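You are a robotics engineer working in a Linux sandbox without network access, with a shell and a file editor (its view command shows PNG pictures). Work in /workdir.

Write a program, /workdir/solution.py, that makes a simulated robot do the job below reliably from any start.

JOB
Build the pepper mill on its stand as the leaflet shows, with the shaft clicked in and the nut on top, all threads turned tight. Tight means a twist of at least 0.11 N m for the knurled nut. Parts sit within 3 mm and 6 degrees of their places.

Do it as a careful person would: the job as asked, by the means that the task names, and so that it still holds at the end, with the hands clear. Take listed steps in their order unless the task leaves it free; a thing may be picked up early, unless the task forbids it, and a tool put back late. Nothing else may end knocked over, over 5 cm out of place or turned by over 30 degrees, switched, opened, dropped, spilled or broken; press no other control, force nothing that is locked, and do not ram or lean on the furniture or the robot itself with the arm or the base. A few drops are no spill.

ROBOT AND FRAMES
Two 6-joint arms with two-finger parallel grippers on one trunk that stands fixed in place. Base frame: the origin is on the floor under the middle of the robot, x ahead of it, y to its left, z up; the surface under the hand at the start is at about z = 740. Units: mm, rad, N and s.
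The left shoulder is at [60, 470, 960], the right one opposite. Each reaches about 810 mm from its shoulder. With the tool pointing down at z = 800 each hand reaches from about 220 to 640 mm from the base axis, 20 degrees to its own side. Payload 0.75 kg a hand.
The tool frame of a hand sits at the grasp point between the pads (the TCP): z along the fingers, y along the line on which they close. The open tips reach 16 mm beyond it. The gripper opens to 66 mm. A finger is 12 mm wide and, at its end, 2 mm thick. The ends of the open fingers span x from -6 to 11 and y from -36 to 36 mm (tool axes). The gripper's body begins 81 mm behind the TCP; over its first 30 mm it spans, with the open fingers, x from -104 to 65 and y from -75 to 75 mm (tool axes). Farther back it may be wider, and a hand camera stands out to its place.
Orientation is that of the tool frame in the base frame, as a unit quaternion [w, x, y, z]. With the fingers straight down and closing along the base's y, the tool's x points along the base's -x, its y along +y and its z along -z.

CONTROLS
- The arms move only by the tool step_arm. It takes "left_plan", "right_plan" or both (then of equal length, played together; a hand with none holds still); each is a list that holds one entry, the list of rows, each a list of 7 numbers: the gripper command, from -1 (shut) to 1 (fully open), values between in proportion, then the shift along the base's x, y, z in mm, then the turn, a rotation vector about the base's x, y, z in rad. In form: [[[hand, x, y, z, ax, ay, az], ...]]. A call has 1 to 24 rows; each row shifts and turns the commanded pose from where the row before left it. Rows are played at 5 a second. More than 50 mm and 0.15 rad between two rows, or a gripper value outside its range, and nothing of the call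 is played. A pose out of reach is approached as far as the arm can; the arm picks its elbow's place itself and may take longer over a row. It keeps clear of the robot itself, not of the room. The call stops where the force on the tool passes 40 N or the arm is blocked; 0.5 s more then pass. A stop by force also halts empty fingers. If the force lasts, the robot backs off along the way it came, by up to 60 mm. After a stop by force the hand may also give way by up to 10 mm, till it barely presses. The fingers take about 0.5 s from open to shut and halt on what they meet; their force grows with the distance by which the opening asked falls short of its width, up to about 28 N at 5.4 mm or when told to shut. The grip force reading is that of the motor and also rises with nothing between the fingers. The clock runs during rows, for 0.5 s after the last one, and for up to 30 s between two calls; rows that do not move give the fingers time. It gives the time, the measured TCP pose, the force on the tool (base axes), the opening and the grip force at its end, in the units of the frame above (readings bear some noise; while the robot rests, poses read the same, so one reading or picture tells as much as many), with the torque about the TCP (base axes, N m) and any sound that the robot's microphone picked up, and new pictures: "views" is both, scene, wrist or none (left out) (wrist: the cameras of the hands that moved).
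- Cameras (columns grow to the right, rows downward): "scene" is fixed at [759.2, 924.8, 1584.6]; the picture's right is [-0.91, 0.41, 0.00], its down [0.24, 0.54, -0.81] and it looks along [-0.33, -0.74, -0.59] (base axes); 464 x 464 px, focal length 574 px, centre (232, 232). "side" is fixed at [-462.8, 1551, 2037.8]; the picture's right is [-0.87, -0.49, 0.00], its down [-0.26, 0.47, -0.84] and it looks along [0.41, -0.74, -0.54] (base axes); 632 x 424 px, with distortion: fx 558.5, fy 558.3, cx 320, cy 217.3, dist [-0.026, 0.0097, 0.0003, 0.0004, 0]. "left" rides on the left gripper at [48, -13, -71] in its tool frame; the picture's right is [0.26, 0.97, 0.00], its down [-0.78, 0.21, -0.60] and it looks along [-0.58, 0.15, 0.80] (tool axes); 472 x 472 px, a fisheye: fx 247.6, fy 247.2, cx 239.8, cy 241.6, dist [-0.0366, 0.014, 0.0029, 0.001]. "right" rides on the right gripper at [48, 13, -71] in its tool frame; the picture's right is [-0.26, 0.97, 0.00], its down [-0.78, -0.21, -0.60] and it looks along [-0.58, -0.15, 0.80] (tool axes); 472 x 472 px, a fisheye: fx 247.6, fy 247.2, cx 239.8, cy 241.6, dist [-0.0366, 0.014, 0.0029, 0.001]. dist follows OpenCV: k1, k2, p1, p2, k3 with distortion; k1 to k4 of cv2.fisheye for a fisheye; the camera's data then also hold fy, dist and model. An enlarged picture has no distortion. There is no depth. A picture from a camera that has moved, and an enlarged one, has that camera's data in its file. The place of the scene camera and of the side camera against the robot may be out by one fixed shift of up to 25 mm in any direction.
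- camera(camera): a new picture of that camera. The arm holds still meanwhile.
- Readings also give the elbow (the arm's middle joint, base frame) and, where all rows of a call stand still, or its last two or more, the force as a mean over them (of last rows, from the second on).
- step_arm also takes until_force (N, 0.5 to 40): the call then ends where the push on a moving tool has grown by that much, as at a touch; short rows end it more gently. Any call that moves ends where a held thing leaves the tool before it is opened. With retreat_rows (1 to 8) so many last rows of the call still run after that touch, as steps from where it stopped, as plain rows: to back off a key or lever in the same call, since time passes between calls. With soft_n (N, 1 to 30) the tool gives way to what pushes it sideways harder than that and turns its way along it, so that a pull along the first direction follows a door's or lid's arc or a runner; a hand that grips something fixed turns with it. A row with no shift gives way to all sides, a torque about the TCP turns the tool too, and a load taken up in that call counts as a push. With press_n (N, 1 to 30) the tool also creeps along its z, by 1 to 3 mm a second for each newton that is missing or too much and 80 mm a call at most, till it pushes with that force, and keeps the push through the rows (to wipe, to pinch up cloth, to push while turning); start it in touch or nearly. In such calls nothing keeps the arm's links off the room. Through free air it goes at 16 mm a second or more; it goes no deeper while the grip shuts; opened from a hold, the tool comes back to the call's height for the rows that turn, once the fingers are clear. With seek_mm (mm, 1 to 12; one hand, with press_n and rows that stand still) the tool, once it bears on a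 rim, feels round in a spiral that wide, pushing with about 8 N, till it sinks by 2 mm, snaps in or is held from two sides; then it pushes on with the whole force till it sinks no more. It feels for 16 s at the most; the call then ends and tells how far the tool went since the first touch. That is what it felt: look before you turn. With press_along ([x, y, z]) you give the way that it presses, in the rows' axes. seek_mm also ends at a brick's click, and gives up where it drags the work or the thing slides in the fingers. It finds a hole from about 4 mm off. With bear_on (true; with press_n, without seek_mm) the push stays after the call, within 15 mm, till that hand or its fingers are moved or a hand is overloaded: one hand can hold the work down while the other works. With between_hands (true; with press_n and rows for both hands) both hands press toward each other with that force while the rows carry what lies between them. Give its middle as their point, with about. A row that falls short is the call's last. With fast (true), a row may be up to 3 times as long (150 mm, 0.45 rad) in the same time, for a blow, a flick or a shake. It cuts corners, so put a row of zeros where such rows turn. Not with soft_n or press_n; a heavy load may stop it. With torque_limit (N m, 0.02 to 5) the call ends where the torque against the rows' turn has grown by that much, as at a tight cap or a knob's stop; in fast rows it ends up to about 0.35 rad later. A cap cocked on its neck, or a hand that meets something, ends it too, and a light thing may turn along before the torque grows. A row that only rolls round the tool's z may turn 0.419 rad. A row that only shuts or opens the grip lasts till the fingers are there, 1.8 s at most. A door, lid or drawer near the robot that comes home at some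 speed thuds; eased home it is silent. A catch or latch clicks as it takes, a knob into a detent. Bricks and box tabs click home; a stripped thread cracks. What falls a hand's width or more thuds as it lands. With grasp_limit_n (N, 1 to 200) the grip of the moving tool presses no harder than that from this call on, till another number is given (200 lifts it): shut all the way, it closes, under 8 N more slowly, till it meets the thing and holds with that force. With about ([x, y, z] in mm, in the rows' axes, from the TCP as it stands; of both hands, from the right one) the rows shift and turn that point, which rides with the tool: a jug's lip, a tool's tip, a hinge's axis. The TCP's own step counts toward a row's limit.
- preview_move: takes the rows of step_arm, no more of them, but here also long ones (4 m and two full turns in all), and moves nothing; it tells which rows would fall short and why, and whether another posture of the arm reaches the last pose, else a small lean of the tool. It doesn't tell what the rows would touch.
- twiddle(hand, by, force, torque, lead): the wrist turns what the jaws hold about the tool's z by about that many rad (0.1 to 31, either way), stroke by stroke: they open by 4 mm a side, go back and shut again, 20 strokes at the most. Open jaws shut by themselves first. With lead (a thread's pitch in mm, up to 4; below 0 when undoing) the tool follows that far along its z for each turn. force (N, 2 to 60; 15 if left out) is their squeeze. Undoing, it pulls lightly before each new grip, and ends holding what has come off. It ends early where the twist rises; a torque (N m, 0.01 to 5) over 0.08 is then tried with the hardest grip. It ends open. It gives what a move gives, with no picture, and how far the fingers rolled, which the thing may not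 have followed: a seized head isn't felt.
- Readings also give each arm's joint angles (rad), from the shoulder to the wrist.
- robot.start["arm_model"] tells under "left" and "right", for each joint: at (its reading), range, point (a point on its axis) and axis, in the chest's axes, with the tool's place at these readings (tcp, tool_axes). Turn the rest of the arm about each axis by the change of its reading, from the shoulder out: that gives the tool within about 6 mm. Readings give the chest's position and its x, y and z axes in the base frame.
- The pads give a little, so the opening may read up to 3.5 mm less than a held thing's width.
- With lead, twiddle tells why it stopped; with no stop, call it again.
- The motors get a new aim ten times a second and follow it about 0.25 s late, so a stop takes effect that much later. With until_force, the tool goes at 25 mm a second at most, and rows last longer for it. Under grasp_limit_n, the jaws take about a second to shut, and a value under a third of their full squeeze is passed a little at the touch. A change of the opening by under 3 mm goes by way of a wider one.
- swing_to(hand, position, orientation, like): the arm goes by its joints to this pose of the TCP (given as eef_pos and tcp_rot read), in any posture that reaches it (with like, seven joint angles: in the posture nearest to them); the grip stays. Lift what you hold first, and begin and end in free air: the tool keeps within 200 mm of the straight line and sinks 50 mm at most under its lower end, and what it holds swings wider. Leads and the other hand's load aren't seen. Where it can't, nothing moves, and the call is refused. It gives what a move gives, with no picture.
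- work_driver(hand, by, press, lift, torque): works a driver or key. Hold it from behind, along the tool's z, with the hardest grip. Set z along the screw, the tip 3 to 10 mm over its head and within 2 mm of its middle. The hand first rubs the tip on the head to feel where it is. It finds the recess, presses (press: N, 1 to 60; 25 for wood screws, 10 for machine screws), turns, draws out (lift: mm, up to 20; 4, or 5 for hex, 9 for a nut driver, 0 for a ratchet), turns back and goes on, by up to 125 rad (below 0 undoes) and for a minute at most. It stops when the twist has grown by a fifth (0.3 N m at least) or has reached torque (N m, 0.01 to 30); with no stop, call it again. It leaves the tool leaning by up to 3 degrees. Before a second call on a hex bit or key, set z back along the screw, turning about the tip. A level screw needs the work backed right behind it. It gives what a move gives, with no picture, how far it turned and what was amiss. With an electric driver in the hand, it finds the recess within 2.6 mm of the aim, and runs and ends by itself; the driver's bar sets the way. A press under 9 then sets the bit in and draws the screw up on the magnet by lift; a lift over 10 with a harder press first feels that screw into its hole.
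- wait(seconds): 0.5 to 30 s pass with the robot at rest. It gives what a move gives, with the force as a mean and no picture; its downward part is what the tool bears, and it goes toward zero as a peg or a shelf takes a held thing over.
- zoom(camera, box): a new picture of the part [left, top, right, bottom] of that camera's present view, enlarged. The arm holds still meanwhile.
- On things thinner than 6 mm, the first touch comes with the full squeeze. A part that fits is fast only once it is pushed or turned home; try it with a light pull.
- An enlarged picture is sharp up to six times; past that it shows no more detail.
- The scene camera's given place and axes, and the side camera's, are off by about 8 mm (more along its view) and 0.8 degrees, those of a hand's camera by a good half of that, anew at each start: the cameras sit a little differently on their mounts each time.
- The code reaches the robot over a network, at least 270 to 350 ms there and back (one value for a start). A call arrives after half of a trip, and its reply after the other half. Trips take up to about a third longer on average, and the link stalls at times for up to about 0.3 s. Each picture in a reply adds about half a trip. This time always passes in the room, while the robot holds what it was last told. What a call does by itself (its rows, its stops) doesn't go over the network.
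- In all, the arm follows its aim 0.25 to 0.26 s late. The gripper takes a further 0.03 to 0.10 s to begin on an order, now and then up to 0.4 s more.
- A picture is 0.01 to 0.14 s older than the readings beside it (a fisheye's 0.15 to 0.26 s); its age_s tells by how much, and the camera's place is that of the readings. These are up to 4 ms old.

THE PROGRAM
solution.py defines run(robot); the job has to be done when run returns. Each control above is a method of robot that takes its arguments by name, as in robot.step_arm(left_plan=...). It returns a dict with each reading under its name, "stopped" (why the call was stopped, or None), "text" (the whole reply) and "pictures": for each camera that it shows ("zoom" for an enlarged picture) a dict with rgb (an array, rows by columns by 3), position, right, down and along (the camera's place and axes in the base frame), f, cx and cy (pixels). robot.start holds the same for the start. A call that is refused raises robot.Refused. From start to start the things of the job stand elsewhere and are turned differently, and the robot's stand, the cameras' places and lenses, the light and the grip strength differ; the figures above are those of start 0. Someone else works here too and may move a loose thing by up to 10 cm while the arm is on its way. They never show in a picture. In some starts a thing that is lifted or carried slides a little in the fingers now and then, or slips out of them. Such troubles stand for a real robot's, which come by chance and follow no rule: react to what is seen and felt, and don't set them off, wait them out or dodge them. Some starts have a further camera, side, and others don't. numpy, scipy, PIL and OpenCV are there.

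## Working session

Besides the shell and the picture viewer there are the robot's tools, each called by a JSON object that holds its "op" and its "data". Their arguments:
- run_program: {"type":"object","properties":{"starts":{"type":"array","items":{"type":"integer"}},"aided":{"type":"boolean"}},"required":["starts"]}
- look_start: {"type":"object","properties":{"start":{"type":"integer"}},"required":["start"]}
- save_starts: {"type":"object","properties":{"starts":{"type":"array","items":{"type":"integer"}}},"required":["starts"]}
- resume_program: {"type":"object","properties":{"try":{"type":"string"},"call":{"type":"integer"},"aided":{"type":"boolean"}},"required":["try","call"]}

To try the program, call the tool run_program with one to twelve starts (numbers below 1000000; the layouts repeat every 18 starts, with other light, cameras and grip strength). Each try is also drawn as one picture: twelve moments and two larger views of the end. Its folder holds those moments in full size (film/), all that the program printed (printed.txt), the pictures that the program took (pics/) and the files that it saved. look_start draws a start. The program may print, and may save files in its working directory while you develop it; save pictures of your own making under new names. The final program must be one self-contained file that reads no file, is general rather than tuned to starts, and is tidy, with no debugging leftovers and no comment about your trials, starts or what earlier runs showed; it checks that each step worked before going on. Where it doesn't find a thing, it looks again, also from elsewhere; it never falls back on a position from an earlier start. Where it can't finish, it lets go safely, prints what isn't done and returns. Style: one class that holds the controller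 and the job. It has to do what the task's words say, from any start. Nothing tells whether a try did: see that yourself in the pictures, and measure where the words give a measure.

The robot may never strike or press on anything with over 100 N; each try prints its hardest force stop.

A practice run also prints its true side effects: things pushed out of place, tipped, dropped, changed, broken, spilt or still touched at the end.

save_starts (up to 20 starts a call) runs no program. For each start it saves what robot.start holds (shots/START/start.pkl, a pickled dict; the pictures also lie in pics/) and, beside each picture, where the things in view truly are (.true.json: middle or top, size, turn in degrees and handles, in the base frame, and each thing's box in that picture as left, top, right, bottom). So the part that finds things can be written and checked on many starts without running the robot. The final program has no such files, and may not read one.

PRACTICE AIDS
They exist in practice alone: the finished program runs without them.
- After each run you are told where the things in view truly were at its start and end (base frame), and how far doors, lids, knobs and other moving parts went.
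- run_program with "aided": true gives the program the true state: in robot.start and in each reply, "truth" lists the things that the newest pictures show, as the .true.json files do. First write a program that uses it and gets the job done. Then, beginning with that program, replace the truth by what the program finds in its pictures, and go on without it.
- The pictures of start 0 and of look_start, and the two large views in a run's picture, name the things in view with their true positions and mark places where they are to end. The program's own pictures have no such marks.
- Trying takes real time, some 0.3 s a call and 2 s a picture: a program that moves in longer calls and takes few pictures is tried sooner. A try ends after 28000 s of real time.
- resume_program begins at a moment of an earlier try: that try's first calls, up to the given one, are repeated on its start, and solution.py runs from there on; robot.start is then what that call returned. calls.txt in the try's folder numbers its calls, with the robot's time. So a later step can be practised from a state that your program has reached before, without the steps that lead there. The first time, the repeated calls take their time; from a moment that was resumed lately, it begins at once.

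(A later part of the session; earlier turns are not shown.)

```bash
cd /workdir; cat src/f_plan.py src/m_ctl.py
```

```text
# ------------------------------------------------------------------ grips and clearance

PAD_MIDDLE = np.array([2.5, 0.0, 6.0])
# Width where the pads take each part, the height of that place, and how far the tips may reach past it.
GRIPS = {"shaft": (ROD, 0, 0), "ring": (32, 9, 7), "spring": (12, 13, 11), "foot": (56.4, 22, 13),
         "band": (55.6, 7, 5), "waist": (48, 22, 14), "window": (53.6, 16, 12), "shoulder": (56.2, 10, 8),
         "bush": (39, 14, 5), "plate": (13.8, 9, 5), "head": (56, 18, 12), "nut": (21.8, 9, 7)}
LEANS = (0, 12, 24, 34, 40, 42, 44, 46, 54, 62, 70, 80, 90, 100, 112, 124, 136, 146, 158, 170)
KEYED = ("shaft", "plate")
HOVER = 70.0


def opening_for(name):
    return {"shaft": 24.0, "spring": 23.0}.get(name, min(2 * SHAPES[name].radius + 16, MAX_OPENING))


def backed_off(tools, distance, tall):
    """The hand on its way to a grip: above it, or behind it where something tall stands there."""
    way = -UP if tall else unit(tools[..., 2, :3] * [1, 0, 1])
    out = tools.copy()
    out[..., :3, 3] += distance * (tools[..., :3, :3] @ way[..., None])[..., 0]
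    return out


def hand_spheres(opening):
    """Rows of (x, y, z in the tool's frame, radius, doubt) that cover the hand."""
    share = np.array([0, 0.05, 0.11, 0.19, 0.3, 0.45, 0.6, 0.8, 1])[:, None, None]
    finger = FINGER[:4] * (1 - share) + FINGER[4:] * share + [0, opening / 2 + 1, 0]
    finger = np.vstack([finger.reshape(-1, 3), (finger[:, 1] + finger[:, 3]) / 2])
    rail = [(x, y, -95, 16) for x in (-12, 14) for y in np.linspace(-60, 60, 5)]
    lens = [(x, y, z, 0) for x, z in ((54, -66), (65, -81), (50, -96)) for y in np.linspace(-28, 28, 9)]
    housing = [(x, y, z, 0) for x, z in ((-104, -96), (-111, -117), (-84, -102), (-65, -109), (-72, -140))
               for y in (-22, 0, 22)]
    wrist = [(0, 0, z, 42) for z in (-135, -165, -200)]
    return np.array([(x, side * y, z, 0, 1.5 - z / 33) for x, y, z in finger for side in (1, -1)]
                    + [(*sphere, 3.0) for sphere in rail + lens + housing + wrist])


def part_spheres(name, frame):
    """The same for a part at this pose in the tool's frame."""
    shape = SHAPES[name]
    r, z = shape.outline.T
    rims = revolved(r[r > 0.8 * shape.radius, None], z[r > 0.8 * shape.radius, None], RING[::8]).reshape(-1, 3)
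    points = apply(frame, np.vstack([rims, revolved(0, np.linspace(0, shape.height, 12), 0)]))
    return np.hstack([points, np.tile([3.0, 2.0], (len(points), 1))])


def part_obstacles(name, frame):
    shape = SHAPES[name]
    if name == "stand":
        return [box(frame, 70, 55, 2, shape.height)]
    if name == "shaft":
        return [box(frame, 0, 0, 3.7, shape.height), box(frame, 0, 0, 11, 30), box(frame @ shift(z=10), 0, 0, 28, 4)]
    r, z = shape.outline.T
    return [box(frame, 0, 0, shape.radius + 2, z[r > 0.85 * shape.radius].max()),
            box(frame, 0, 0, 0.8 * shape.radius, shape.height)]


def from_body(points):
    """How far points lie from the robot's own deck, its mast and the feet of its arms."""
    x, y, z = np.moveaxis(points, -1, 0)
    deck = np.hypot(np.maximum(x - 184, 0), np.maximum(z - 848, 0))
    feet = np.hypot(np.maximum(np.hypot(x - 60, np.abs(y) - 470) - 120, 0), np.maximum(z - 990, 0))
    return np.minimum(np.minimum(deck, feet), np.hypot(x + 50, y) - 100)


def grips_on(name, final):
    """The ways to hold a part, before turning about its axis: (cost, the tool's pose in the part's frame).

    For the final move the shaft is held low and steeply, so that it can be pressed home.
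    """
    _, height, bite = GRIPS[name]
    ways = []
    for lean in sorted({sign * lean for lean in LEANS for sign in (1, -1)}):
        along, across = np.cos(np.radians(lean)), max(abs(np.sin(np.radians(lean))), 0.01)
        # Rows of: cost, a height on the part's axis, and how far the tips reach past that point.
        if name == "shaft":
            places = [(z / 30 + abs(abs(lean) - 42) / 16 + 0.5 * (10.5 - depth), z, depth)
                      for z in range(47, 48 if final else 132, 14) for depth in (10.5, 6)[:2 - final]
                      if 42 <= abs(lean) <= (46 if final else 100)]
        else:
            to_tip = min(10.5 / max(abs(along), 0.01), 9.5 / across)
            places = [(6 * (1 - share), height + (to_tip - share * bite) * np.clip(1.5 * along, -1, 1), 10.5)
                      for share in (1, 0.8, 0.6)]
            depth = (SHAPES[name].radius - 1.4 - 7.5 * abs(along)) / across
            if across > 0.6 and depth < 10.5:
                other = (height + 4, depth) if name == "spring" else (height, depth - 2.5)
                places += [(6 - depth / 2, height, depth), (7 - depth / 2, *other)]
        for cost, z, depth in places:
            ways.append((cost + (6 if final else 2) * (lean < 0),
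                         shift(z=z) @ hand_turn(0, lean) @ shift(-PAD_MIDDLE[0], 0, depth - FINGER[0, 2])))
    return ways


def posture_cost(q):
    """How awkward these joint angles are; infinite where the arm cannot take them."""
    with np.errstate(invalid="ignore"):
        room = np.minimum(q - JOINT_LOW, JOINT_HIGH - q)
        cost = (np.exp((0.3 - room) / 0.1).sum(-1) * 0.3 + 3 * np.exp((0.55 - q[..., 2]) / 0.15)
                + 3 * np.exp((0.3 - np.abs(q[..., 4])) / 0.12) + 0.25 * q[..., 3] ** 2)
        return np.where(within_range(q) & (q[..., 2] > 0.42) & (np.abs(q[..., 4]) > 0.2), cost, np.inf)


# ------------------------------------------------------------------ the controller and the job

SAFE_HEIGHT = 1040.0
PARK = np.array([-0.04, -0.38, 1.82, 0.0, 1.7, -0.04])
TOUR = np.array([
    [-0.61, -0.14, 1.78, 0.68, 1.46, 1.59], [0.25, -0.04, 1.92, 0.82, 0.53, 2.11],
    [0.49, 0.27, 1.35, 0.52, 1.12, 2.16], [0.83, 0.31, 1.28, 0.47, 1.23, 2.12],
    [0.29, 0.16, 1.27, 0.87, 1.68, 1.66], [0.81, -0.02, 1.43, -0.11, 1.34, 0.26],
    [0.92, 0.23, 1.23, 0.08, 1.61, -0.88], [1.08, 0.38, 1.23, -0.75, 1.8, -1.29],
    [0.56, 0.19, 1.35, -0.34, 1.65, -1.44], [0.18, -0.23, 1.76, -0.2, 1.73, -1.03],
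    [0.18, -0.06, 1.52, 0.04, 1.6, -0.48]])


class PepperMill:
    """Drives both arms, looks for the parts and builds the mill."""

    def __init__(self, robot):
        self.robot = robot
        self.reading = robot.start
        self.errors = {h: np.zeros(len(ERROR_SPREAD)) for h in HANDS}
        self.aim = {h: self.read_tool(h) for h in HANDS}
        self.drift = {h: np.zeros((2, 6)) for h in HANDS}
        self.grip = {h: 1.0 for h in HANDS}
        self.lens = {h: robot.start["pictures"][h] for h in HANDS}
        self.mount = {h: inverse(self.read_tool(h)) @ camera_frame(self.lens[h]) for h in HANDS}
        self.wood = {}
        self.ground = None
        self.table_level = TABLE
        self.sightings = []
        self.places = {}
        self.built = []
        self.held = None
        self.tried = []
        self.last_hand = "left"
        self.clicked = False

    # -------------------------------------------------------------- readings

    def call(self, control, **arguments):
        try:
            reply = getattr(self.robot, control)(**arguments)
        except self.robot.Refused as reason:
            raise RuntimeError("%s was refused: %s" % (control, reason)) from reason
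        if "left_eef_pos" in reply:
            self.reading = reply
        for sound in re.findall(r"\b(snap|pop)\b", reply["text"]):
            self.clicked = sound == "snap"
        return reply

    def joints(self, hand):
        return np.delete(self.reading[hand + "_joint angles"], 2)

    def read_tool(self, hand):
        turn = Rotation.from_quat(np.roll(self.reading[hand + "_tcp_rot"], -1))
        return pose(self.reading[hand + "_eef_pos"], turn.as_rotvec())

    def opening(self, hand):
        return self.reading[hand + "_opening"]

    def tool_at(self, hand, q):
        """Where the fingers truly are when the joints read q."""
        return forward(hand, true_joints(hand, q, self.errors[hand]))

    def tool(self, hand):
        q = self.joints(hand)
        return self.tool_at(hand, q) @ inverse(forward(hand, q)) @ self.read_tool(hand)

    def joints_for(self, hand, tool, flip=None):
        """The joint readings at which the fingers truly are at these poses."""
        flip = flip or (1 if self.joints(hand)[4] > 0 else -1)
        true = solve_joints(hand, tool, flip)
        return 2 * true - true_joints(hand, true, self.errors[hand])

    # -------------------------------------------------------------- moving

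    def play(self, hand, aims, **options):
        """Commands these poses, one a row. Gives why the arm stopped short, if it did."""
        rows = []
        for aim in aims:
            step = gap(self.aim[hand], aim)
            count = int(max(np.linalg.norm(step[:3]) / 48, np.linalg.norm(step[3:]) / 0.145)) + 1
            rows += [[self.grip[hand], *(step / count).tolist()]] * count
            self.aim[hand] = aim
        for first in range(0, len(rows), 24):
            reply = self.call("step_arm", **{hand + "_plan": [rows[first:first + 24]]}, **options)
            if reply["stopped"] or "out of reach" in reply["text"]:
                self.aim[hand] = self.read_tool(hand)
                return reply["stopped"] or "out of reach"
        return None

    def follow(self, hand, tools, free=True):
        """Leads the fingers through these poses, making up for each joint's sag and friction."""
        here = self.joints_for(hand, self.tool(hand))
        path = self.joints_for(hand, np.asarray(tools))
        if not np.isfinite(path).all():
            raise RuntimeError("a pose is out of reach")
        read = solve_joints(hand, self.read_tool(hand), np.sign(here[4]))
        path = read + wrap(np.vstack([here, path]) - here)
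        way = np.clip(np.diff(path, axis=0) / 0.0008, -1, 1)
        way = np.vstack([way[:1], way])
        middle, half = dead_band(hand, path)
        drift = self.drift[hand]
        command = path - middle + way * half - (drift[0] * (1 - way) + drift[1] * (1 + way)) / 2
        stopped = self.play(hand, forward(hand, command[0 if len(tools) > 1 else 1:]))
        if free and not stopped:
            miss = wrap(self.joints_for(hand, self.tool(hand)) - here - (path[-1] - read))
            drift += 0.6 * np.clip(miss, -0.015, 0.015) * np.maximum([-way[-1], way[-1]], 0)
        return stopped

    def line(self, hand, goal, stride=14.0, free=True):
        start = self.tool(hand)
        step = gap(start, goal)
        count = int(max(np.linalg.norm(step[:3]), 150 * np.linalg.norm(step[3:])) / stride) + 1
        return self.follow(hand, between(start, goal, count), free)

    def settle(self, hand, goal, within=0.8, point=(0, 0, 0), tries=7):
        """Closes in on the goal till the point (in the tool's frame) is within so many mm."""
        for _ in range(tries):
            tool = self.tool(hand)
            miss = (apply(goal, point) - apply(tool, point)) * [1, 1, 0.6]
            if np.linalg.norm(miss) < within and np.linalg.norm(gap(tool, goal)[3:]) < 0.012:
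                return True
            if self.line(hand, goal):
                break
        return False

    def swing(self, hand, q):
        """Goes straight by the joints to these readings."""
        start = self.joints(hand)
        count = int(np.abs((q - start) * [1.6, 1.6, 1.2, 0.7, 0.8, 0.4]).max()) + 1
        for leg in np.linspace(start, q, count + 1)[1:]:
            middle, half = dead_band(hand, leg)
            leg = leg - middle + half * np.clip((q - start) / 0.03, -1, 1)
            aim = forward(hand, leg)
            reply = self.call("swing_to", hand=hand, position=aim[:3, 3].tolist(),
                              orientation=np.roll(Rotation.from_matrix(aim[:3, :3]).as_quat(), 1).tolist(),
                              like=np.insert(leg, 2, 0).tolist())
            self.aim[hand] = self.read_tool(hand) if reply["stopped"] else aim
            if reply["stopped"]:
                return reply["stopped"]
        self.drift[hand] *= 0.5
        return None

    def set_jaws(self, hand, opening, **options):
        self.grip[hand] = float(np.clip(2 * opening / MAX_OPENING - 1, -1, 1))
        self.play(hand, [self.aim[hand]] * 2, **options)
        return self.opening(hand)

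    # -------------------------------------------------------------- looking

    def register(self, view):
        """Gives a view the true place of its camera and of its hand."""
        hand, q = view["hand"], view["q"]
        view["frame"] = true_camera(view, self.errors[hand])
        view["tool"] = view["frame"] @ inverse(self.eye(hand))
        view["wood"] = self.wood.get(hand)
        return view

    def eye(self, hand):
        """The camera's pose in the frame of the fingers."""
        return nudged(self.mount[hand], self.errors[hand][11:])

    def look(self, hand, points=None, margin=0.0):
        """A picture from this hand; enlarged to these points and so many mm round them, if given."""
        if points is None:
            view = dict(self.call("camera", camera=hand)["pictures"][hand])
        else:
            lens = dict(self.lens[hand], frame=self.tool(hand) @ self.eye(hand))
            points = np.reshape(points, (-1, 3))
            around = (points[:, None] + margin * np.vstack([np.eye(3), -np.eye(3)])).reshape(-1, 3)
            pixels = project(lens, around)
            size = lens["rgb"].shape[0]
            half = np.clip(np.ptp(pixels, axis=0).max() / 2, 36, 150)
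            middle = np.clip((pixels.min(0) + pixels.max(0)) / 2, half, size - half)
            box = [int(round(v)) for v in (*(middle - half), *(middle + half))]
            view = dict(self.call("zoom", camera=hand, box=box)["pictures"]["zoom"])
        view.update(hand=hand, q=self.joints(hand), read=camera_frame(view), opening=self.opening(hand))
        return self.register(view)

    def look_down(self, spot, margin, hands=HANDS):
        """An enlarged picture of the table round the spot, from a safe height."""
        target = np.array([spot[0], spot[1], TABLE + 10])
        rim = target + revolved(margin, 0, RING[::8])
        options = []
        for hand in hands:
            inward = unit((shoulder_of(hand) - target) * [1, 1, 0])
            for heading, lean, back in itertools.product(RING[::4], (8, 20, 32), (0, 60, 120, 180, 240)):
                tool = hand_turn(heading, lean)
                tool[:3, 3] = target + back * inward - apply(tool, self.eye(hand)[:3, 3])
                tool[2, 3] = SAFE_HEIGHT
                q = self.joints_for(hand, tool, 1)
                if within_range(q) and q[4] > 0.4:
                    view = dict(self.lens[hand], tool=tool, frame=tool @ self.eye(hand), opening=self.opening(hand))
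                    travel = np.abs(q - self.joints(hand)).sum()
                    options.append((back / 40 + 0.3 * travel - 20 * in_sight(view, rim).mean(), hand, q))
        if not options:
            raise RuntimeError("no view of the table at %.0f, %.0f" % tuple(spot[:2]))
        _, hand, q = min(options, key=lambda option: option[0])
        self.park(OTHER[hand])
        self.go(hand, q)
        return dict(self.look(hand, rim), blockers=[(SHAPES[name], self.places[name]) for name in self.built])

    def go(self, hand, q):
        """Goes to a posture high above the table."""
        if self.ground:
            self.travel(hand, self.tool_at(hand, q))
        elif self.swing(hand, q):
            raise RuntimeError("the arm was stopped on its way")

    def park(self, hand):
        if np.abs(self.joints(hand) - PARK).max() > 0.1:
            self.go(hand, PARK)

    def calibrate(self):
        """Finds both arms' joint errors from pictures of the table taken in many postures."""
        views = []
        for hand in HANDS:
            self.play(hand, [shift(z=max(0, SAFE_HEIGHT + 20 - self.aim[hand][2, 3])) @ self.aim[hand]])
            self.park(hand)
        for hand in HANDS:
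            for q in TOUR:
                self.swing(hand, q)
                views.append(self.look(hand))
            self.park(hand)
        for view in views:
            view["free"] = free_pixels(view)
        self.errors, _, _, counts = adjust_arms(views, feature_tracks(views))
        for hand in HANDS:
            self.wood[hand] = np.median([table_tone(self.register(v)) for v in views if v["hand"] == hand], axis=0)
        return [self.register(view) for view in views]
```

```bash
cd /workdir; cat src/n_plan.py src/o_pick.py
```

```text
    # -------------------------------------------------------------- planning

    def clearance(self, hand, q, spheres, ignored=()):
        """How far the arm keeps from all things in each posture, in units of its doubt."""
        _, fore, wrist, tool = links(hand, true_joints(hand, q, self.errors[hand]))
        share = np.linspace(0, 1, 6)[:, None]
        points = np.concatenate([apply(tool, spheres[:, :3]),
                                 fore[:, None, :3, 3] * share + wrist[:, None, :3, 3] * (1 - share)], 1)
        radius, doubt = np.vstack([spheres[:, 3:], [[40, 4]] * len(share)]).T
        body = (from_body(apply(forward(hand, q), spheres[:, :3])) - 1.35 * spheres[:, 3]).min(1) / 4
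        return np.minimum(((self.distance(points, ignored) - radius) / doubt).min(1), body)

    def distance(self, points, ignored=(), boards=True):
        """How far each point lies from the nearest thing, up to 90 mm."""
        flat = points.reshape(-1, 3)
        nearest = np.minimum(flat[:, 2] - self.ground.levels[cell_of(flat)] - (self.table_level - TABLE), 90)
        x, y, z = flat.T.copy()
        obstacles = [(board, self.table_level - TABLE) for board in self.ground.boards[0 if boards else 2:]]
        obstacles += [(obstacle, 0) for name, frame in self.places.items() if name not in ignored
                      for obstacle in part_obstacles(name, frame)]
        for obstacle, rise in obstacles:
            low, high = obstacle.low - 90, obstacle.high + 90
            close = np.flatnonzero((z < high[2]) & (y > low[1]) & (y < high[1]) & (x > low[0]) & (x < high[0]))
            nearest[close] = np.minimum(nearest[close], distance_to(obstacle, flat[close] - rise * UP))
        return nearest.reshape(points.shape[:-1])

    def costs(self, hand, path, opening, ignored=()):
        """How awkward or tight each of many ways is; the first axis of path runs along the ways."""
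        q = self.joints_for(hand, np.array(path), 1)
        cost = posture_cost(q).max(0) + np.nan_to_num(np.abs(np.diff(q, axis=0)) ** 2).sum((0, -1))
        spheres, room = hand_spheres(opening), np.full(cost.shape, 30.0)
        for postures in q[np.argsort([tools[..., 2, 3].mean() for tools in path])]:
            free = (cost < 20) & (room > 0.5)
            if free.any():
                room[free] = np.minimum(room[free], self.clearance(hand, postures[free], spheres, ignored))
        return np.where((cost < 20) & (room > 0.5), cost + 6 / np.maximum(room, 0.5), np.inf)

    def put_costs(self, hand, name, tools, rise):
        """The same for lowering a part by rise to these poses of the hand and leaving it there."""
        path = [tools @ shift(z=-45)] + [shift(z=z) @ tools for z in (0, rise / 2, rise)]
        return self.costs(hand, path, GRIPS[name][0] + 8, [name])

    def grips_for(self, name, targets, rise, final):
        """All grips on a part, and for each hand what it costs to set it down so at the best of the targets."""
        way_costs, ways = (np.array(column) for column in zip(*grips_on(name, final)))
        grips = spin(2, RING[::16 if name == "shaft" else 2])[:, None] @ ways
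        tools = targets[:, None, None] @ (grips if final and name in KEYED else grips[:1])
        return grips, {hand: np.broadcast_to(way_costs + self.put_costs(hand, name, tools, rise).min(0), grips.shape[:2])
                       for hand in HANDS}

    def plan_pick(self, name, source, grips, put_costs, on_mill=False):
        """The best way to take a part from this pose: its cost, the hand, the part's pose and the grip on it."""
        if name == "shaft" and lean_of(source) > 60:
            source = source @ spin(2, np.arctan2(source[2, 1], source[2, 0]))
        sources = [source] + [source @ shift(z=SHAPES[name].height) @ spin(0, np.pi)] * (name == "spring")
        plans = []
        for hand, frame in itertools.product(HANDS, sources):
            total = put_costs[hand].copy()
            usable = np.isfinite(total)
            if usable.any():
                path = [backed_off(frame @ grips[usable], distance, on_mill or name == "shaft") for distance in (0, 25, HOVER)]
                total[usable] += self.costs(hand, path, opening_for(name), [name])
                for tool in self.tried:
                    total[usable] += 4 * (np.abs((path[0] - tool) * [20, 20, 20, 1]).max((1, 2)) < 5)
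            best = np.unravel_index(total.argmin(), total.shape)
            plans.append(SimpleNamespace(cost=total[best], hand=hand, frame=frame, grip=grips[best], on_mill=on_mill))
        return min(plans, key=lambda plan: plan.cost)

    def free_spots(self, name, source):
        """Level places on the table or a board that are clear of all things, the handiest first."""
        inner = cv2.erode(self.ground.table.astype(np.uint8), disc(SHAPES[name].radius + 40)) > 0
        spots = CELLS[::12, ::12][inner[::12, ::12]]
        rims = spots[:, None] + revolved(SHAPES[name].radius + 14, 0, RING[::4])
        on_board = np.min([distance_to(board, rims) for board in self.ground.boards[:2]], axis=0) < 0
        spots[:, 2] = self.table_level + BOARD * on_board[:, 0]
        above = spots[:, None] + revolved(np.array([[0], [22], [45]]) + SHAPES[name].radius / 2, 11, RING[::4]).reshape(-1, 3)
        room = self.distance(above, [name], False).min(1)
        spots = spots[(on_board.all(1) | ~on_board.any(1)) & (room > 10) & (self.ground.levels[cell_of(spots)] == TABLE)]
        handy = np.r_[400, self.places["stand"][1, 3] / 2]
        return sorted(spots, key=lambda s: np.linalg.norm(s[:2] - handy) + 0.4 * np.linalg.norm(s[:2] - source[:2, 3]))

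    def plan_relay(self, name, source, onward):
        """A place to move the part to, upright or else lying, from which a grip for the onward move is open.

        Gives the plan for taking it and the poses in which it may be set down.
        """
        shape, spots = SHAPES[name], self.free_spots(name, source)[:40]
        flat = spin(1, np.radians(96.5 if name == "shaft" else 90))
        upright = [(np.eye(4), RING[::2], spots, 5)] * int(lean_of(source) < 140)
        lying = [(spin(2, bearing) @ flat, RING[::32], spots[::4], 2) for bearing in RING[::4]]
        for attitudes in (upright, lying):
            options = []
            for turn, spins, places, wanted in attitudes:
                for spot in places:
                    rest = shift(*(spot - [*middle_of(shape, turn)[:2], lowest(shape, turn)])) @ turn
                    if self.distance(apply(rest, [0, 0, shape.height]) + 30 * UP, [name]) < 15:
                        continue
                    plan = self.plan_pick(name, source, *self.grips_for(name, rest @ spin(2, spins), 40, False))
                    if np.isfinite(plan.cost):
                        cost = self.plan_pick(name, rest, *onward).cost
                        options.append((plan.cost + min(cost, 100), plan, rest @ spin(2, RING[::2])))
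                        wanted -= np.isfinite(cost)
                    if wanted == 0:
                        break
            if options:
                return min(options, key=lambda option: option[0])[1:]
            if name == "shaft":
                onward = self.grips_for(name, shift(*spots[0]) @ spin(2, RING[::2]), 40, False)
        raise RuntimeError("no grip on the %s is within reach" % name)

    def travel(self, hand, goal):
        """Takes the hand to the goal through free air, no higher than it has to go."""
        spheres, ignored = hand_spheres(self.opening(hand)), []
        if self.held and self.held.hand == hand:
            spheres, ignored = np.vstack([spheres, part_spheres(self.held.name, self.held.frame)]), [self.held.name]
        ends = np.array([self.tool(hand), goal])
        first, last = self.joints(hand), self.joints_for(hand, goal, 1)
        if not within_range(last, 0.03):
            raise RuntimeError("a pose is out of reach")
        stops = [[], []]
        for options, end in zip(stops, ends):
            inward = unit((shoulder_of(hand) - end[:3, 3]) * [1, 1, 0])
            for rise, back in itertools.product((40, 90, 150, 220, 290), (0, 70, 140)):
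                q = self.joints_for(hand, shift(*(rise * UP + back * inward)) @ end, 1)
                if within_range(q) and end[2, 3] + rise < SAFE_HEIGHT + 110:
                    options.append((rise + back, [q]))
            options.append((0, []))
        routes = sorted(((a + b + 60 * len(up + down), [first] + up + down + [last])
                         for (a, up), (b, down) in itertools.product(*stops)), key=lambda route: route[0])
        at_ends = np.minimum(0.75 * self.clearance(hand, np.array([first, last]), spheres, ignored), 8)
        known = {}

        def margin(a, b):
            if (id(a), id(b)) not in known:
                path = np.linspace(a, b, int(np.abs(a - b).max() / 0.03) + 4)
                places = forward(hand, path)[:, :3, 3]
                away = [np.linalg.norm(places - end, axis=1) for end in forward(hand, [first, last])[:, :3, 3]]
                needed = np.minimum(np.minimum(at_ends[0] + away[0] / 15, at_ends[1] + away[1] / 15), 8)
                known[id(a), id(b)] = (self.clearance(hand, path, spheres, ignored) - needed).min()
            return known[id(a), id(b)]

        route = next((r for _, r in routes if all(margin(a, b) > 0 for a, b in itertools.pairwise(r))), None)
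        route = route or max((r for _, r in routes), key=lambda r: min(margin(*leg) for leg in itertools.pairwise(r)))
        for q in route[1:]:
            if self.swing(hand, q):
                raise RuntimeError("the arm was stopped on its way")

    # -------------------------------------------------------------- finding a part

    def look_around(self):
        rows = [[(x, y) for x in (355, 585)[::(-1) ** n]] for n, y in enumerate(range(575, -576, -230))]
        return [self.look_down(spot, 150) for row in rows for spot in row]

    def survey(self):
        """Calibrates the arms, maps the table and notes where the parts lie."""
        tour = self.calibrate()
        for _ in range(3):
            views = self.look_around()
            ground = table_map(tour + views)
            self.sightings = identify(SEARCH_ORDER, list(likely_spots(views, ground)) + ground.middles, tour + views, [])
            self.share()
            if "stand" in self.places:
                ground.levels = ground_levels(ground, self.places["stand"])
                self.ground = ground
                return
        raise RuntimeError("the stand is nowhere to be seen")

    def share(self):
        """Gives each loose part the place of its best sighting; tilt and height count only from near by."""
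        best = share_out(self.sightings)
        for name in SHAPES.keys() - set(self.built):
            self.places.pop(name, None)
            if name in best:
                frame = best[name].frame
                rough = best[name].score < MEASURED and name not in ("shaft", "stand")
                self.places[name] = shift(*middle_of(SHAPES[name], frame)[:2], TABLE + BOARD / 2) if rough else frame

    def note(self, name, frame):
        """Takes it as sure that the part is at this pose, or (None) that it is at none of the places seen."""
        self.sightings = [sighting for sighting in self.sightings if sighting.name != name]
        if frame is not None:
            self.sightings.insert(0, SimpleNamespace(name=name, frame=frame, score=MEASURED))
        self.share()

    def viewpoints(self, hand, point, distance):
        """Poses of the hand from which its camera sees the point: (cost, pose, direction to the camera)."""
        eye = self.eye(hand)
        ways = [(hand_turn(heading, lean), eye[:3, :3] @ [0, -np.sin(off), np.cos(off)])
                for heading in RING[::4] for lean in (0, 20, 42) for off in (0, 0.45)]
        tools = np.array([shift(*(point - apply(turn, eye[:3, 3] + distance * ray))) @ turn for turn, ray in ways])
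        costs = self.costs(hand, [tools], MAX_OPENING)
        travel = np.abs(self.joints_for(hand, tools, 1) - self.joints(hand)).sum(1)
        return costs + 0.3 * np.nan_to_num(travel), tools, unit((tools @ eye)[:, :3, 3] - point)

    def close_views(self, point, margin, preferred=None):
        """Two enlarged pictures of a place, a slanting one and one from another side, both by one hand."""
        views, first = [], None
        for _ in range(2):
            options = []
            for hand, distance in itertools.product([views[0]["hand"]] if views else HANDS, (170, 220, 300)):
                costs, tools, towards = self.viewpoints(hand, point, distance)
                if first is None:
                    costs += 12 * np.abs(towards[:, 2] - 0.72) - 8 * (hand == preferred)
                else:
                    costs += 20 * np.abs(np.arccos(np.clip(towards @ first, -1, 1)) - 0.75) ** 2
                    costs += 10 * np.maximum(0.72 - towards[:, 2], 0)
                for k in np.argsort(costs)[:6]:
                    sight = point + towards[k] * np.arange(45, distance - 30, 6)[:, None]
                    blocked = 6 * (self.distance(sight) < 8).any()
                    options.append((costs[k] + distance / 40 + blocked, hand, tools[k], towards[k]))
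            cost, hand, tool, first = min(options, key=lambda option: option[0])
            if not np.isfinite(cost):
                raise RuntimeError("no close view of %.0f, %.0f" % tuple(point[:2]))
            self.park(OTHER[hand])
            self.travel(hand, tool)
            if self.grip[hand] < 1:
                self.set_jaws(hand, MAX_OPENING)
            views.append(self.look(hand, point, margin))
        return views

    def inspect(self, name, preferred):
        """Measures a loose part from near by. Gives whether it is there."""
        shape, frame = SHAPES[name], self.places[name]
        views = self.close_views(middle_of(shape, frame), shape.radius + 25 * (name != "stand"), preferred)
        frame = measure(name, frame, views)
        score = match(name, frame, views, True)
        self.seen("inspect", name, frame, views, score, evidence(shape, frame, views))  # dev
        if score < 0.5:
            return False
        self.note(name, frame)
        self.table_level = TABLE + 2.5 * at_rest(shape, frame)
        return True

    def find(self, name, preferred=None):
        """Measures a loose part; where it is not at its last place, searches ever more widely."""
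        last, wrong = self.places.get(name), []
        for stage in ("known", "nearby", "everywhere", "again"):
            if stage != "known":
                if stage == "nearby" and last is None:
                    continue
                views = self.look_around() if stage != "nearby" else [
                    self.look_down(last[:3, 3] + [0, y, 0], 130) for y in (-45, 45)]
                spots = [spot for spot in list(likely_spots(views, self.ground)) + self.ground.middles
                         if stage != "everywhere" or all(np.linalg.norm((spot - other)[:2]) > 14 for other in wrong)]
                self.note(name, None)
                self.sightings = identify([name], spots, views, self.sightings)
                self.share()
                self.say(stage, name, [(s.frame[:2, 3].round(), round(s.score, 2)) for s in self.sightings if s.name == name])  # dev
            for _ in range(2):
                sighting = share_out(self.sightings).get(name)
                if sighting is None:
                    break
                if self.inspect(name, preferred):
                    return
                wrong.append(middle_of(SHAPES[name], sighting.frame))
                self.sightings = [s for s in self.sightings if s.name != name or not clash(s, sighting)]
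                self.share()
        raise RuntimeError("the %s is nowhere to be found" % name)

    # -------------------------------------------------------------- taking a part and setting it down

    def held_pose(self):
        return self.tool(self.held.hand) @ self.held.frame

    def tool_for(self, frame):
        """The pose of the hand that puts the held part at this pose."""
        return frame @ inverse(self.held.frame)

    def hold_at(self, frame, within):
        return self.settle(self.held.hand, self.tool_for(frame), within, self.held.frame[:3, 3])

    def gripping(self):
        """Whether the fingers press on something as wide as the held part."""
        hand, width = self.held.hand, GRIPS[self.held.name][0]
        return max(width - 6, 2) < self.opening(hand) < width + 2.2 and self.reading[hand + "_grip_force"] > 3

    def check_grip(self):
        if not self.gripping():
            raise RuntimeError("the %s is not in the fingers" % self.held.name)

    def grasp(self, name, plan):
        """Closes the fingers on a part in the planned grip, after a last look at it."""
        hand, shape, frame = plan.hand, SHAPES[name], plan.frame
        tall = plan.on_mill or name == "shaft"
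        clear = 24 if tall else shape.height * abs(frame[2, 2]) + 2 * shape.radius * np.hypot(*frame[2, :2])
        self.tried.append(frame @ plan.grip)
        self.park(OTHER[hand])
        self.travel(hand, backed_off(frame @ plan.grip, HOVER, tall))
        self.set_jaws(hand, opening_for(name))
        self.line(hand, backed_off(frame @ plan.grip, clear + 4, tall))
        view = self.look(hand, middle_of(shape, frame), shape.radius + 12)
        if name == "spring" and lean_of(frame) > 45:
            view = metal_in(view, frame[:3, 3])
        score, frame = refit(shape, [frame], [view], near(frame, (3, 3, 0.8), 0.005), 6, 1, 0.001)
        self.seen("grasp", name, frame, [view], score, gap(plan.frame, frame))  # dev
        if score < 0.4 * GOOD_SCORES[name][1]:
            raise RuntimeError("the %s is no longer there" % name)
        tool = frame @ plan.grip
        self.line(hand, backed_off(tool, max(clear - 6, 8), tall), 7)
        self.line(hand, backed_off(tool, 2, tall), 7)
        self.settle(hand, tool, 1.0, tries=4)
        self.where(hand, "at grip", tool)  # dev
        if np.linalg.norm(gap(tool, self.tool(hand))[:3]) > 5:
            raise RuntimeError("the fingers cannot get round the " + name)
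        self.set_jaws(hand, 0)
        self.where(hand, "shut", tool)  # dev
        grip = plan.grip.copy()
        grip[:3, 3] += grip[:3, [0, 2]] @ (inverse(tool) @ self.tool(hand))[[0, 2], 3]
        self.held = SimpleNamespace(hand=hand, name=name, frame=inverse(grip))
        self.check_grip()

    def pick(self, name, plan):
        self.grasp(name, plan)
        self.line(plan.hand, shift(z=35) @ self.tool(plan.hand))
        self.check_grip()
        self.see_held()
        self.note(name, None)

    def see_held(self):
        """Measures how the part lies in the fingers, between which it may slide and swivel."""
        hand, name = self.held.hand, self.held.name
        shape = SHAPES[name]
        view = self.look(hand, middle_of(shape, self.held_pose()), shape.radius + 10)
        pads, before = view["tool"] @ shift(*PAD_MIDDLE), view["tool"] @ self.held.frame
        play = {"shaft": (0.004, 0.03, 0.004), "spring": (0.004, 0.01, 0.004)}.get(name, (0.012, 0.04, 0.012))
        for slide, swivels in ((1, (0,)), (3, (0, -0.1, 0.1, -0.2, 0.2, -0.3, 0.3))):
            def prior(frame, slack=np.r_[2, 1, 2, play] * [slide, 1, slide, 1, slide, 1]):
                return gap(np.eye(4), inverse(pads) @ frame @ inverse(before) @ pads) / slack

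            frames = [pads @ spin(1, angle) @ inverse(pads) @ before for angle in swivels]
            score, frame = refit(shape, frames, [view], prior, 2 + 2 * slide, 1 + 2 * slide)
            self.seen("in hand", name, frame, [view], score, prior(frame, 1))  # dev
            if score > (0.7 if slide == 1 else 0.35) * GOOD_SCORES[name][1]:
                self.held.frame = inverse(view["tool"]) @ frame
                return
        if name != "spring":
            raise RuntimeError("the %s is not seen in the fingers" % name)

    def best_target(self, targets, rise):
        costs = self.put_costs(self.held.hand, self.held.name, self.tool_for(targets), rise)
        if not np.isfinite(costs.min()):
            raise RuntimeError("the %s cannot be set down in this grip" % self.held.name)
        return costs.argmin()

    def let_go(self):
        """Takes the strain off, opens the fingers a little and draws them back."""
        hand, name = self.held.hand, self.held.name
        self.line(hand, self.tool(hand), free=False)
        self.places[name], self.held = self.held_pose(), None
        self.set_jaws(hand, max(self.opening(hand), GRIPS[name][0]) + 10)
        self.line(hand, self.tool(hand) @ shift(z=-45), 9)

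    def set_down(self, targets):
        """Leaves the held part on the table in the handiest of these poses."""
        hand, name = self.held.hand, self.held.name
        self.travel(hand, self.tool_for(shift(z=35) @ targets[self.best_target(targets, 40)]))
        self.check_grip()
        self.see_held()
        rest = targets[self.best_target(targets, 40)]
        self.line(hand, self.tool_for(shift(z=9) @ rest), 8)
        self.hold_at(shift(z=6) @ rest, 1.5)
        self.line(hand, self.tool_for(shift(z=-3.5) @ rest), 2, False)
        self.report("set down", rest)  # dev
        self.let_go()
        self.note(name, rest)

    def fetch(self, name):
        """Takes a part in a grip that brings it to its seat; where none is open, moves it elsewhere first."""
        for _ in range(4):
            onward = self.grips_for(name, self.seats(name), self.rise(name) + 10, True)
            guess = name in self.places and self.plan_pick(name, self.places[name], *onward)
            self.find(name, guess.hand if guess and np.isfinite(guess.cost) else None)
            plan = self.plan_pick(name, self.places[name], *onward)
            self.say("plan", name, plan.cost, plan.hand, plan.grip[:3, 3], "lean %.0f" % (180 - lean_of(plan.grip)), plan.grip[2, 0] > 0)  # dev
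            if np.isfinite(plan.cost) and (name != "shaft" or lean_of(plan.frame) < 60):
                self.pick(name, plan)
                return
            plan, targets = self.plan_relay(name, self.places[name], onward)
            self.say("relay", plan.cost, plan.hand, plan.grip[:3, 3], "lean %.0f" % (180 - lean_of(plan.grip)), targets[0][:3, 2:].T)  # dev
            self.pick(name, plan)
            self.set_down(targets)
        raise RuntimeError("no grip brings the %s to its seat" % name)
```

```bash
cd /workdir; cat src/p_put.py src/q_job.py dev/devrun.py dev/lib.py dev/lg
```

```text
    # -------------------------------------------------------------- putting a part in its place

    def shaft_seat(self):
        return self.places["shaft"] if self.built else self.places["stand"] @ shift(z=SEATS["shaft"])

    def seats(self, name):
        """The poses in which the part sits in its place, one for each way it may be turned."""
        return self.shaft_seat() @ shift(z=SEATS[name] * (name != "shaft")) @ spin(2, RING[::16 if name in KEYED else 2])

    @staticmethod
    def rise(name):
        """How high over its seat a part is just clear of the stand or of the shaft's tip."""
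        return 22 - SEATS[name] if name == "shaft" else SHAPES["shaft"].height - SEATS[name]

    def on_mill(self, frame):
        """Whether a part at this pose is on the shaft, or the shaft in the stand."""
        x, y, z = (frame - self.shaft_seat())[:3, 3]
        return np.hypot(x, y) < 16 and z < (SHAPES["shaft"].height + 2 if self.built else 12)

    def blockers(self, held):
        """What hides the mill: the held part at this pose, and the head."""
        shape = SCREEN if self.held.name == "shaft" else SHAPES[self.held.name]
        return [(shape, held)] + [(SHAPES["head"], self.places[name]) for name in self.built if name == "head"]

    def lookouts(self, hover, points):
        """Two poses of the hand near the hover from which the held part hides none of the points."""
        hand, name = self.held.hand, self.held.name
        offsets = sorted(ball(110, 0, 7), key=np.linalg.norm)
        frames = np.array([shift(*offset) @ hover for offset in offsets if np.linalg.norm(offset) > SHAPES[name].radius])
        tools, found = self.tool_for(frames), []
        usable = self.costs(hand, [tools], self.opening(hand)) < 16
        for frame, tool in zip(frames[usable], tools[usable]):
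            view = dict(self.lens[hand], tool=tool, frame=tool @ self.eye(hand), opening=self.opening(hand),
                        blockers=self.blockers(frame)[:1])
            if all(np.linalg.norm(gap(tool, other)) > 34 for other in found) and in_sight(view, points).all():
                found.append(tool)
            if len(found) == 2:
                return found[::-1]
        raise RuntimeError("no view past the " + name)

    def sight(self, hover):
        """Looks past the held part at the shaft's tip, or the stand's hole, and corrects where the mill stands."""
        hand, views = self.held.hand, []
        base, shape, radius, least = ("shaft", TIP, 7, 0.14) if self.built else ("stand", HOLE, 13, 0.14)
        before = self.places[base]
        rim = apply(before, revolved(np.array([[radius], [radius / 2]]), shape.height, RING[::4]).reshape(-1, 3))
        for tool in self.lookouts(hover, rim):
            if views:
                self.line(hand, tool)
            else:
                self.travel(hand, tool)
            self.check_grip()
            views.append(self.look(hand, rim, 6))
            views[-1]["blockers"] = self.blockers(views[-1]["tool"] @ self.held.frame)
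        score, frame = refit(shape, [before], views, near(before, (3, 3, 2), np.array([0.0005, 0.0005, 0.01])), 6, 3)
        self.seen("sight", shape, frame, views, score, gap(before, frame))  # dev
        if score < least:
            raise RuntimeError("the %s is not where it was" % base)
        for name in ["stand"] + self.built:
            self.places[name] = frame @ inverse(before) @ self.places[name]
        self.see_held()

    def over(self, seat):
        """How high the held part is above this pose."""
        return self.held_pose()[2, 3] - seat[2, 3]

    def stir(self, goal, radius, twist):
        """Leads the part round the goal on a spiral that widens and closes again."""
        share = np.linspace(0, 1, 23)
        spiral = revolved(radius * np.minimum(1.6 * np.sin(np.pi * share), 1), 0, 5 * np.pi * share)
        poses = [shift(*spot) @ goal @ spin(2, twist * np.sin(2 * np.pi * k)) for spot, k in zip(spiral, share)]
        self.follow(self.held.hand, self.tool_for(np.array(poses)), False)

    def lower(self, seat, height, stride, below=0.0):
        """Lowers the part to this height over its seat, aiming so far below; where it catches, works it round."""
        goal = shift(z=height - below) @ seat
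        self.line(self.held.hand, self.tool_for(goal), stride, False)
        self.report("lower %.0f" % height, seat)  # dev
        for radius in (1.5, 3, 4.5):
            self.check_grip()
            if self.over(seat) < height + (3 if below == 0 else 1.5):
                return True
            self.stir(goal, radius, 0.08 * (self.held.name in KEYED))
            self.report("stirred", seat)  # dev
        return self.over(seat) < height + 3

    def press(self, seat):
        """Pushes the held part down on its seat, harder each time, till the shaft has clicked in."""
        for depth in (5, 10, 15):
            if not self.clicked:
                self.line(self.held.hand, self.tool_for(shift(z=-depth) @ seat), 2, False)
                self.report("press", seat)  # dev
        return self.clicked

    def bring_home(self, seat):
        """Takes a part that is on the shaft, or the shaft that is over the stand, down to its seat."""
        name = self.held.name
        if name == "shaft":
            return self.lower(seat, 3.5, 2) and self.press(seat)
        if name in BORES:
            done = self.lower(seat, 10, 8) and self.lower(seat, 0, 2, 4)
        else:
            self.lower(seat, 20, 10)
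            self.hold_at(shift(z=17) @ seat, 0.8)
            done = self.lower(seat, 8, 2) and self.lower(seat, 0, 2, 4)
        if done and name != "spring":
            self.press(seat)
        return done

    def thread(self):
        """Brings the held part to its place; where it catches, lifts it and takes aim anew."""
        hand, name = self.held.hand, self.held.name
        rise = self.rise(name)
        for _ in range(3):
            way = self.best_target(self.seats(name), rise + 10)
            self.sight(shift(z=rise + (20 if name == "shaft" else 10)) @ self.seats(name)[way])
            seat = self.seats(name)[self.best_target(self.seats(name), rise + 10) if name in KEYED else way]
            self.line(hand, self.tool_for(shift(z=rise + 8) @ seat), 8)
            self.hold_at(shift(z=rise + 3) @ seat, 0.6 if name in BORES or name == "shaft" else 1.5)
            self.report("above", seat)  # dev
            if name == "nut":
                return seat
            stages = [rise - BORES[name] - depth for depth in (7, 22)] if name in BORES else []
            if all(self.lower(seat, height, 2) for height in stages if height > 0) and self.bring_home(seat):
                return seat
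            self.line(hand, self.tool_for(shift(z=rise + 10) @ seat), 6, False)
            self.check_grip()
        raise RuntimeError("the %s does not go home" % name)

    def check_seat(self, name):
        """Measures a part that was left on the mill. Gives whether it sits right."""
        shape, seat = SHAPES[name], self.seats(name)[0]
        seat = max(self.seats(name), key=lambda frame: np.trace(frame.T @ self.places[name]))
        views = self.close_views(middle_of(shape, seat), shape.radius + 14, self.last_hand)
        for view in views:
            view["blockers"] = [(SHAPES[other], self.places[other]) for other in self.built[1:][-2:]]
        score, frame = refit(shape, tipped(shape, seat, (8,)) + [shift(z=5) @ seat, shift(z=13) @ seat], views,
                             near(seat, 6, 0.15 if name != "spring" else 0.03), 5, 3, 0.002)
        self.seen("seat", name, frame, views, score, gap(seat, frame))  # dev
        if score < 0.4 * GOOD_SCORES[name][1]:
            self.note(name, shift(y=-60 * SIDE[self.last_hand], z=TABLE - seat[2, 3]) @ seat)
            return False
        self.places[name] = frame
        return frame[2, 3] - seat[2, 3] < 3 and lean_of(frame) < (10 if name in ("spring", "ring") else 4.5)

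    # -------------------------------------------------------------- the job

    def recover(self):
        """After a step has gone wrong: sets down what is still held and gets the fingers clear."""
        if self.held is None:
            return
        hand, name, frame = self.held.hand, self.held.name, self.held_pose()
        if not self.gripping() or self.on_mill(frame) or frame[2, 3] < TABLE + 22:
            self.let_go()
            if not self.on_mill(frame):
                self.note(name, shift(z=TABLE - lowest(SHAPES[name], frame)) @ frame)
            return
        for spot in self.free_spots(name, frame):
            targets = shift(*spot) @ spin(2, RING[::2])
            if np.isfinite(self.put_costs(hand, name, self.tool_for(targets), 40).min()):
                self.set_down(targets)
                return

    def build_in(self, name):
        """Puts one part in its place and checks that it sits there."""
        problem = None
        for _ in range(8):
            try:
                self.recover()
                if name in self.places and self.on_mill(self.places[name]):
                    grips = self.grips_for(name, self.seats(name), 20, True)
                    self.grasp(name, self.plan_pick(name, self.places[name], *grips, True))
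                    seat = self.seats(name)[self.best_target(self.seats(name), 20)]
                    self.bring_home(seat)
                else:
                    self.fetch(name)
                    self.checkpoint("held_" + name)  # dev
                    seat = self.thread()
                self.last_hand = self.held.hand
                self.let_go()
                if self.clicked if name == "shaft" else self.check_seat(name):
                    self.built.append(name)
                    self.places[name] = seat
                    self.checkpoint("put_" + name)  # dev
                    return
            except RuntimeError as trouble:
                problem = trouble
                self.say("TROUBLE", trouble)  # dev
        raise RuntimeError("the %s is not in its place (%s)" % (name, problem or "it does not sit right"))

    def prepare(self):
        """Finds the stand and makes sure of the parts that were seen only faintly."""
        self.survey()
        self.checkpoint("ready")  # dev
        self.find("stand")
        for name in SEATS:
            sighting = share_out(self.sightings).get(name)
            if sighting is None or sighting.score < 0.8:
                self.find(name)
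from lib import *
import traceback
def light(v): return {k:x for k,x in v.items() if isinstance(k,str) and k not in('slopes','maps','free')}
class Dev(PepperMill):
    def __init__(s,robot,ck=None):
        s.nview=0; s.truth={t['name']:t for t in robot.start.get('truth',[])}; s.out=open('log.txt','w',buffering=1); s.vf=open('views.pkl','wb'); s.t0=time.time(); s.n=0
        if ck: s.robot=robot; s.reading=robot.start; s.restore(ck)
        else: super().__init__(robot)
    def say(s,*a): print('[%d %.0fs]'%(s.n,s.reading['time_s']),*a,file=s.out)
    def call(s,control,**kw):
        try: r=super().call(control,**kw); s.n+=1
        except RuntimeError as e: s.n+=1; s.say('REFUSED',control,e,np.round(kw.get('position',0)),np.round(kw.get('like',0),2),s.joints('left'),s.joints('right')); raise
        for t in r.get('truth',[]) or []: s.truth[t['name']]=t
        if r.get('stopped'): s.say('STOPPED',control,r['stopped'])
        if 'left_eef_pos' in r:
            extra=[l for l in r['text'].split('\n') if not l.startswith(('left_','right_','time_s','chest','left joints','right joints'))]
            if extra: s.say(control,extra)
        return r
    def store(s,v,**kw):
        pickle.dump(dict(light(v),truth=dict(s.truth),n=s.n,**kw),s.vf); s.vf.flush(); s.nview+=1; return s.nview-1
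    def look_down(s,*a):
        v=super().look_down(*a); s.store(v); return v
    def calibrate(s):
        V=super().calibrate()
        for v in V: s.store(v)
        return V
    def seen(s,tag,name,frame,views,score,extra):
        ids=[s.store(v,fit=[(name,frame)],tag=tag) for v in views]
        if np.ndim(extra): extra=(extra*[1,1,1,57.3,57.3,57.3]).round(1)
        else: extra='%.2f'%extra
        s.say(tag,s.err(name,frame) if isinstance(name,str) else '','score %.2f'%score,extra,views[0]['hand'],'v',ids)
    def dump(s):
        import resource
        s.say('real %.0f cpu %.0f mem %.0f'%(time.time()-s.t0,time.process_time(),resource.getrusage(resource.RUSAGE_SELF).ru_maxrss/1024))
    def state(s):
        return {k:v for k,v in s.__dict__.items() if k not in('robot','out','vf','nview','t0','reading')}
    def checkpoint(s,name):
        pickle.dump(s.state(),open(name+'.ck','wb')); s.say('CHECKPOINT',name,'real %.0f cpu %.0f'%(time.time()-s.t0,time.process_time()))
        if name=='ready': s.say([(n,round(g.score,2),(np.linalg.norm((apply(g.frame,[0,0,SHAPES[n].height/2])-s.T(TN[n]))[:2]).round() if TN[n] in s.truth else '')) for n,g in share_out(s.sightings).items()])
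        if name==getattr(s,'stop_at',None): raise KeyboardInterrupt
    def restore(s,path):
        s.__dict__.update(pickle.load(open(path,'rb')))
    def T(s,name): return np.array(s.truth[name]['centre'])
    def where(s,h,tag='',goal=None):
        t=s.tool(h); r=s.reading
        s.say(tag,h,t[:3,3].round(1),'' if goal is None else (gap(goal,t)*[1,1,1,57.3,57.3,57.3]).round(1),'F',r[h+'_force'],'M',r[h+'_torque'],'o',r[h+'_opening'],r[h+'_grip_force'])
    def report(s,tag,seat):
        n=s.held.name; h=s.held.hand; t=s.truth.get(TN[n]); tr=''
        if t: tr='true %s tilt %s yaw %s'%(np.array(t['centre'])-[0,0,SHAPES[n].height/2]-(np.array(s.truth['mill stand']['centre'])+[0,0,1+(0 if n=='shaft' else SEATS[n])]),t['tilt'],t['yaw'])
        s.say(tag,n,(gap(seat,s.held_pose())*[1,1,1,57.3,57.3,57.3]).round(1),'F',s.reading[h+'_force'],'o',s.reading[h+'_opening'],tr)
    def err(s,n,F=None):
        F=s.places[n] if F is None else F; t=s.truth.get(TN[n])
        if not t: return '%s at %s lean %.1f'%(n,F[:3,3].round(1),lean_of(F))
        return '%s e%s lean %.1f/%s'%(n,(apply(F,[0,0,SHAPES[n].height/2])-t['centre']).round(1),lean_of(F),t['tilt'])+(' yaw %.1f'%np.degrees(wrap(yaw_of(F)-np.radians(t['yaw']),np.pi/2)) if n in('shaft','plate','stand') and t['tilt']<45 else '')
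    def guarded(s,f):
        try: f()
        except KeyboardInterrupt: pass
        except Exception: s.say(traceback.format_exc())
        finally: s.dump()
TN={'stand':'mill stand','shaft':'mill shaft','ring':'grinding ring','spring':'mill spring','foot':'mill foot','band':'mill band','waist':'mill waist','window':'mill window','shoulder':'mill shoulder','bush':'guide bush','plate':'drive plate','head':'mill head','nut':'knurled nut'}
def loadviews(run):
    V=[]
    with open(f'/workdir/runs/{run}/views.pkl','rb') as f:
        try:
            while 1: V.append(pickle.load(f))
        except (EOFError,pickle.UnpicklingError): return V
import sys,pickle,time,glob,os,json
sys.path.insert(0,'/workdir/dev')
for _f in sorted(glob.glob('/workdir/src/*.py')): pass
exec(compile(''.join(open(_f).read() for _f in sorted(glob.glob('/workdir/src/*.py'))),'/workdir/mill.py','exec'))
open('/workdir/mill.py','w').write(''.join(open(_f).read() for _f in sorted(glob.glob('/workdir/src/*.py'))))
from sheet import sheet
np.set_printoptions(precision=2,suppress=True,linewidth=200)
#!/bin/bash
# lg run [pattern] : compact log
cut -c1-${W:-190} runs/$1/log.txt | sed -E 's/ +/ /g; s/\[ /[/g; s/ \]/]/g' | grep -E "${2:-.}"
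```

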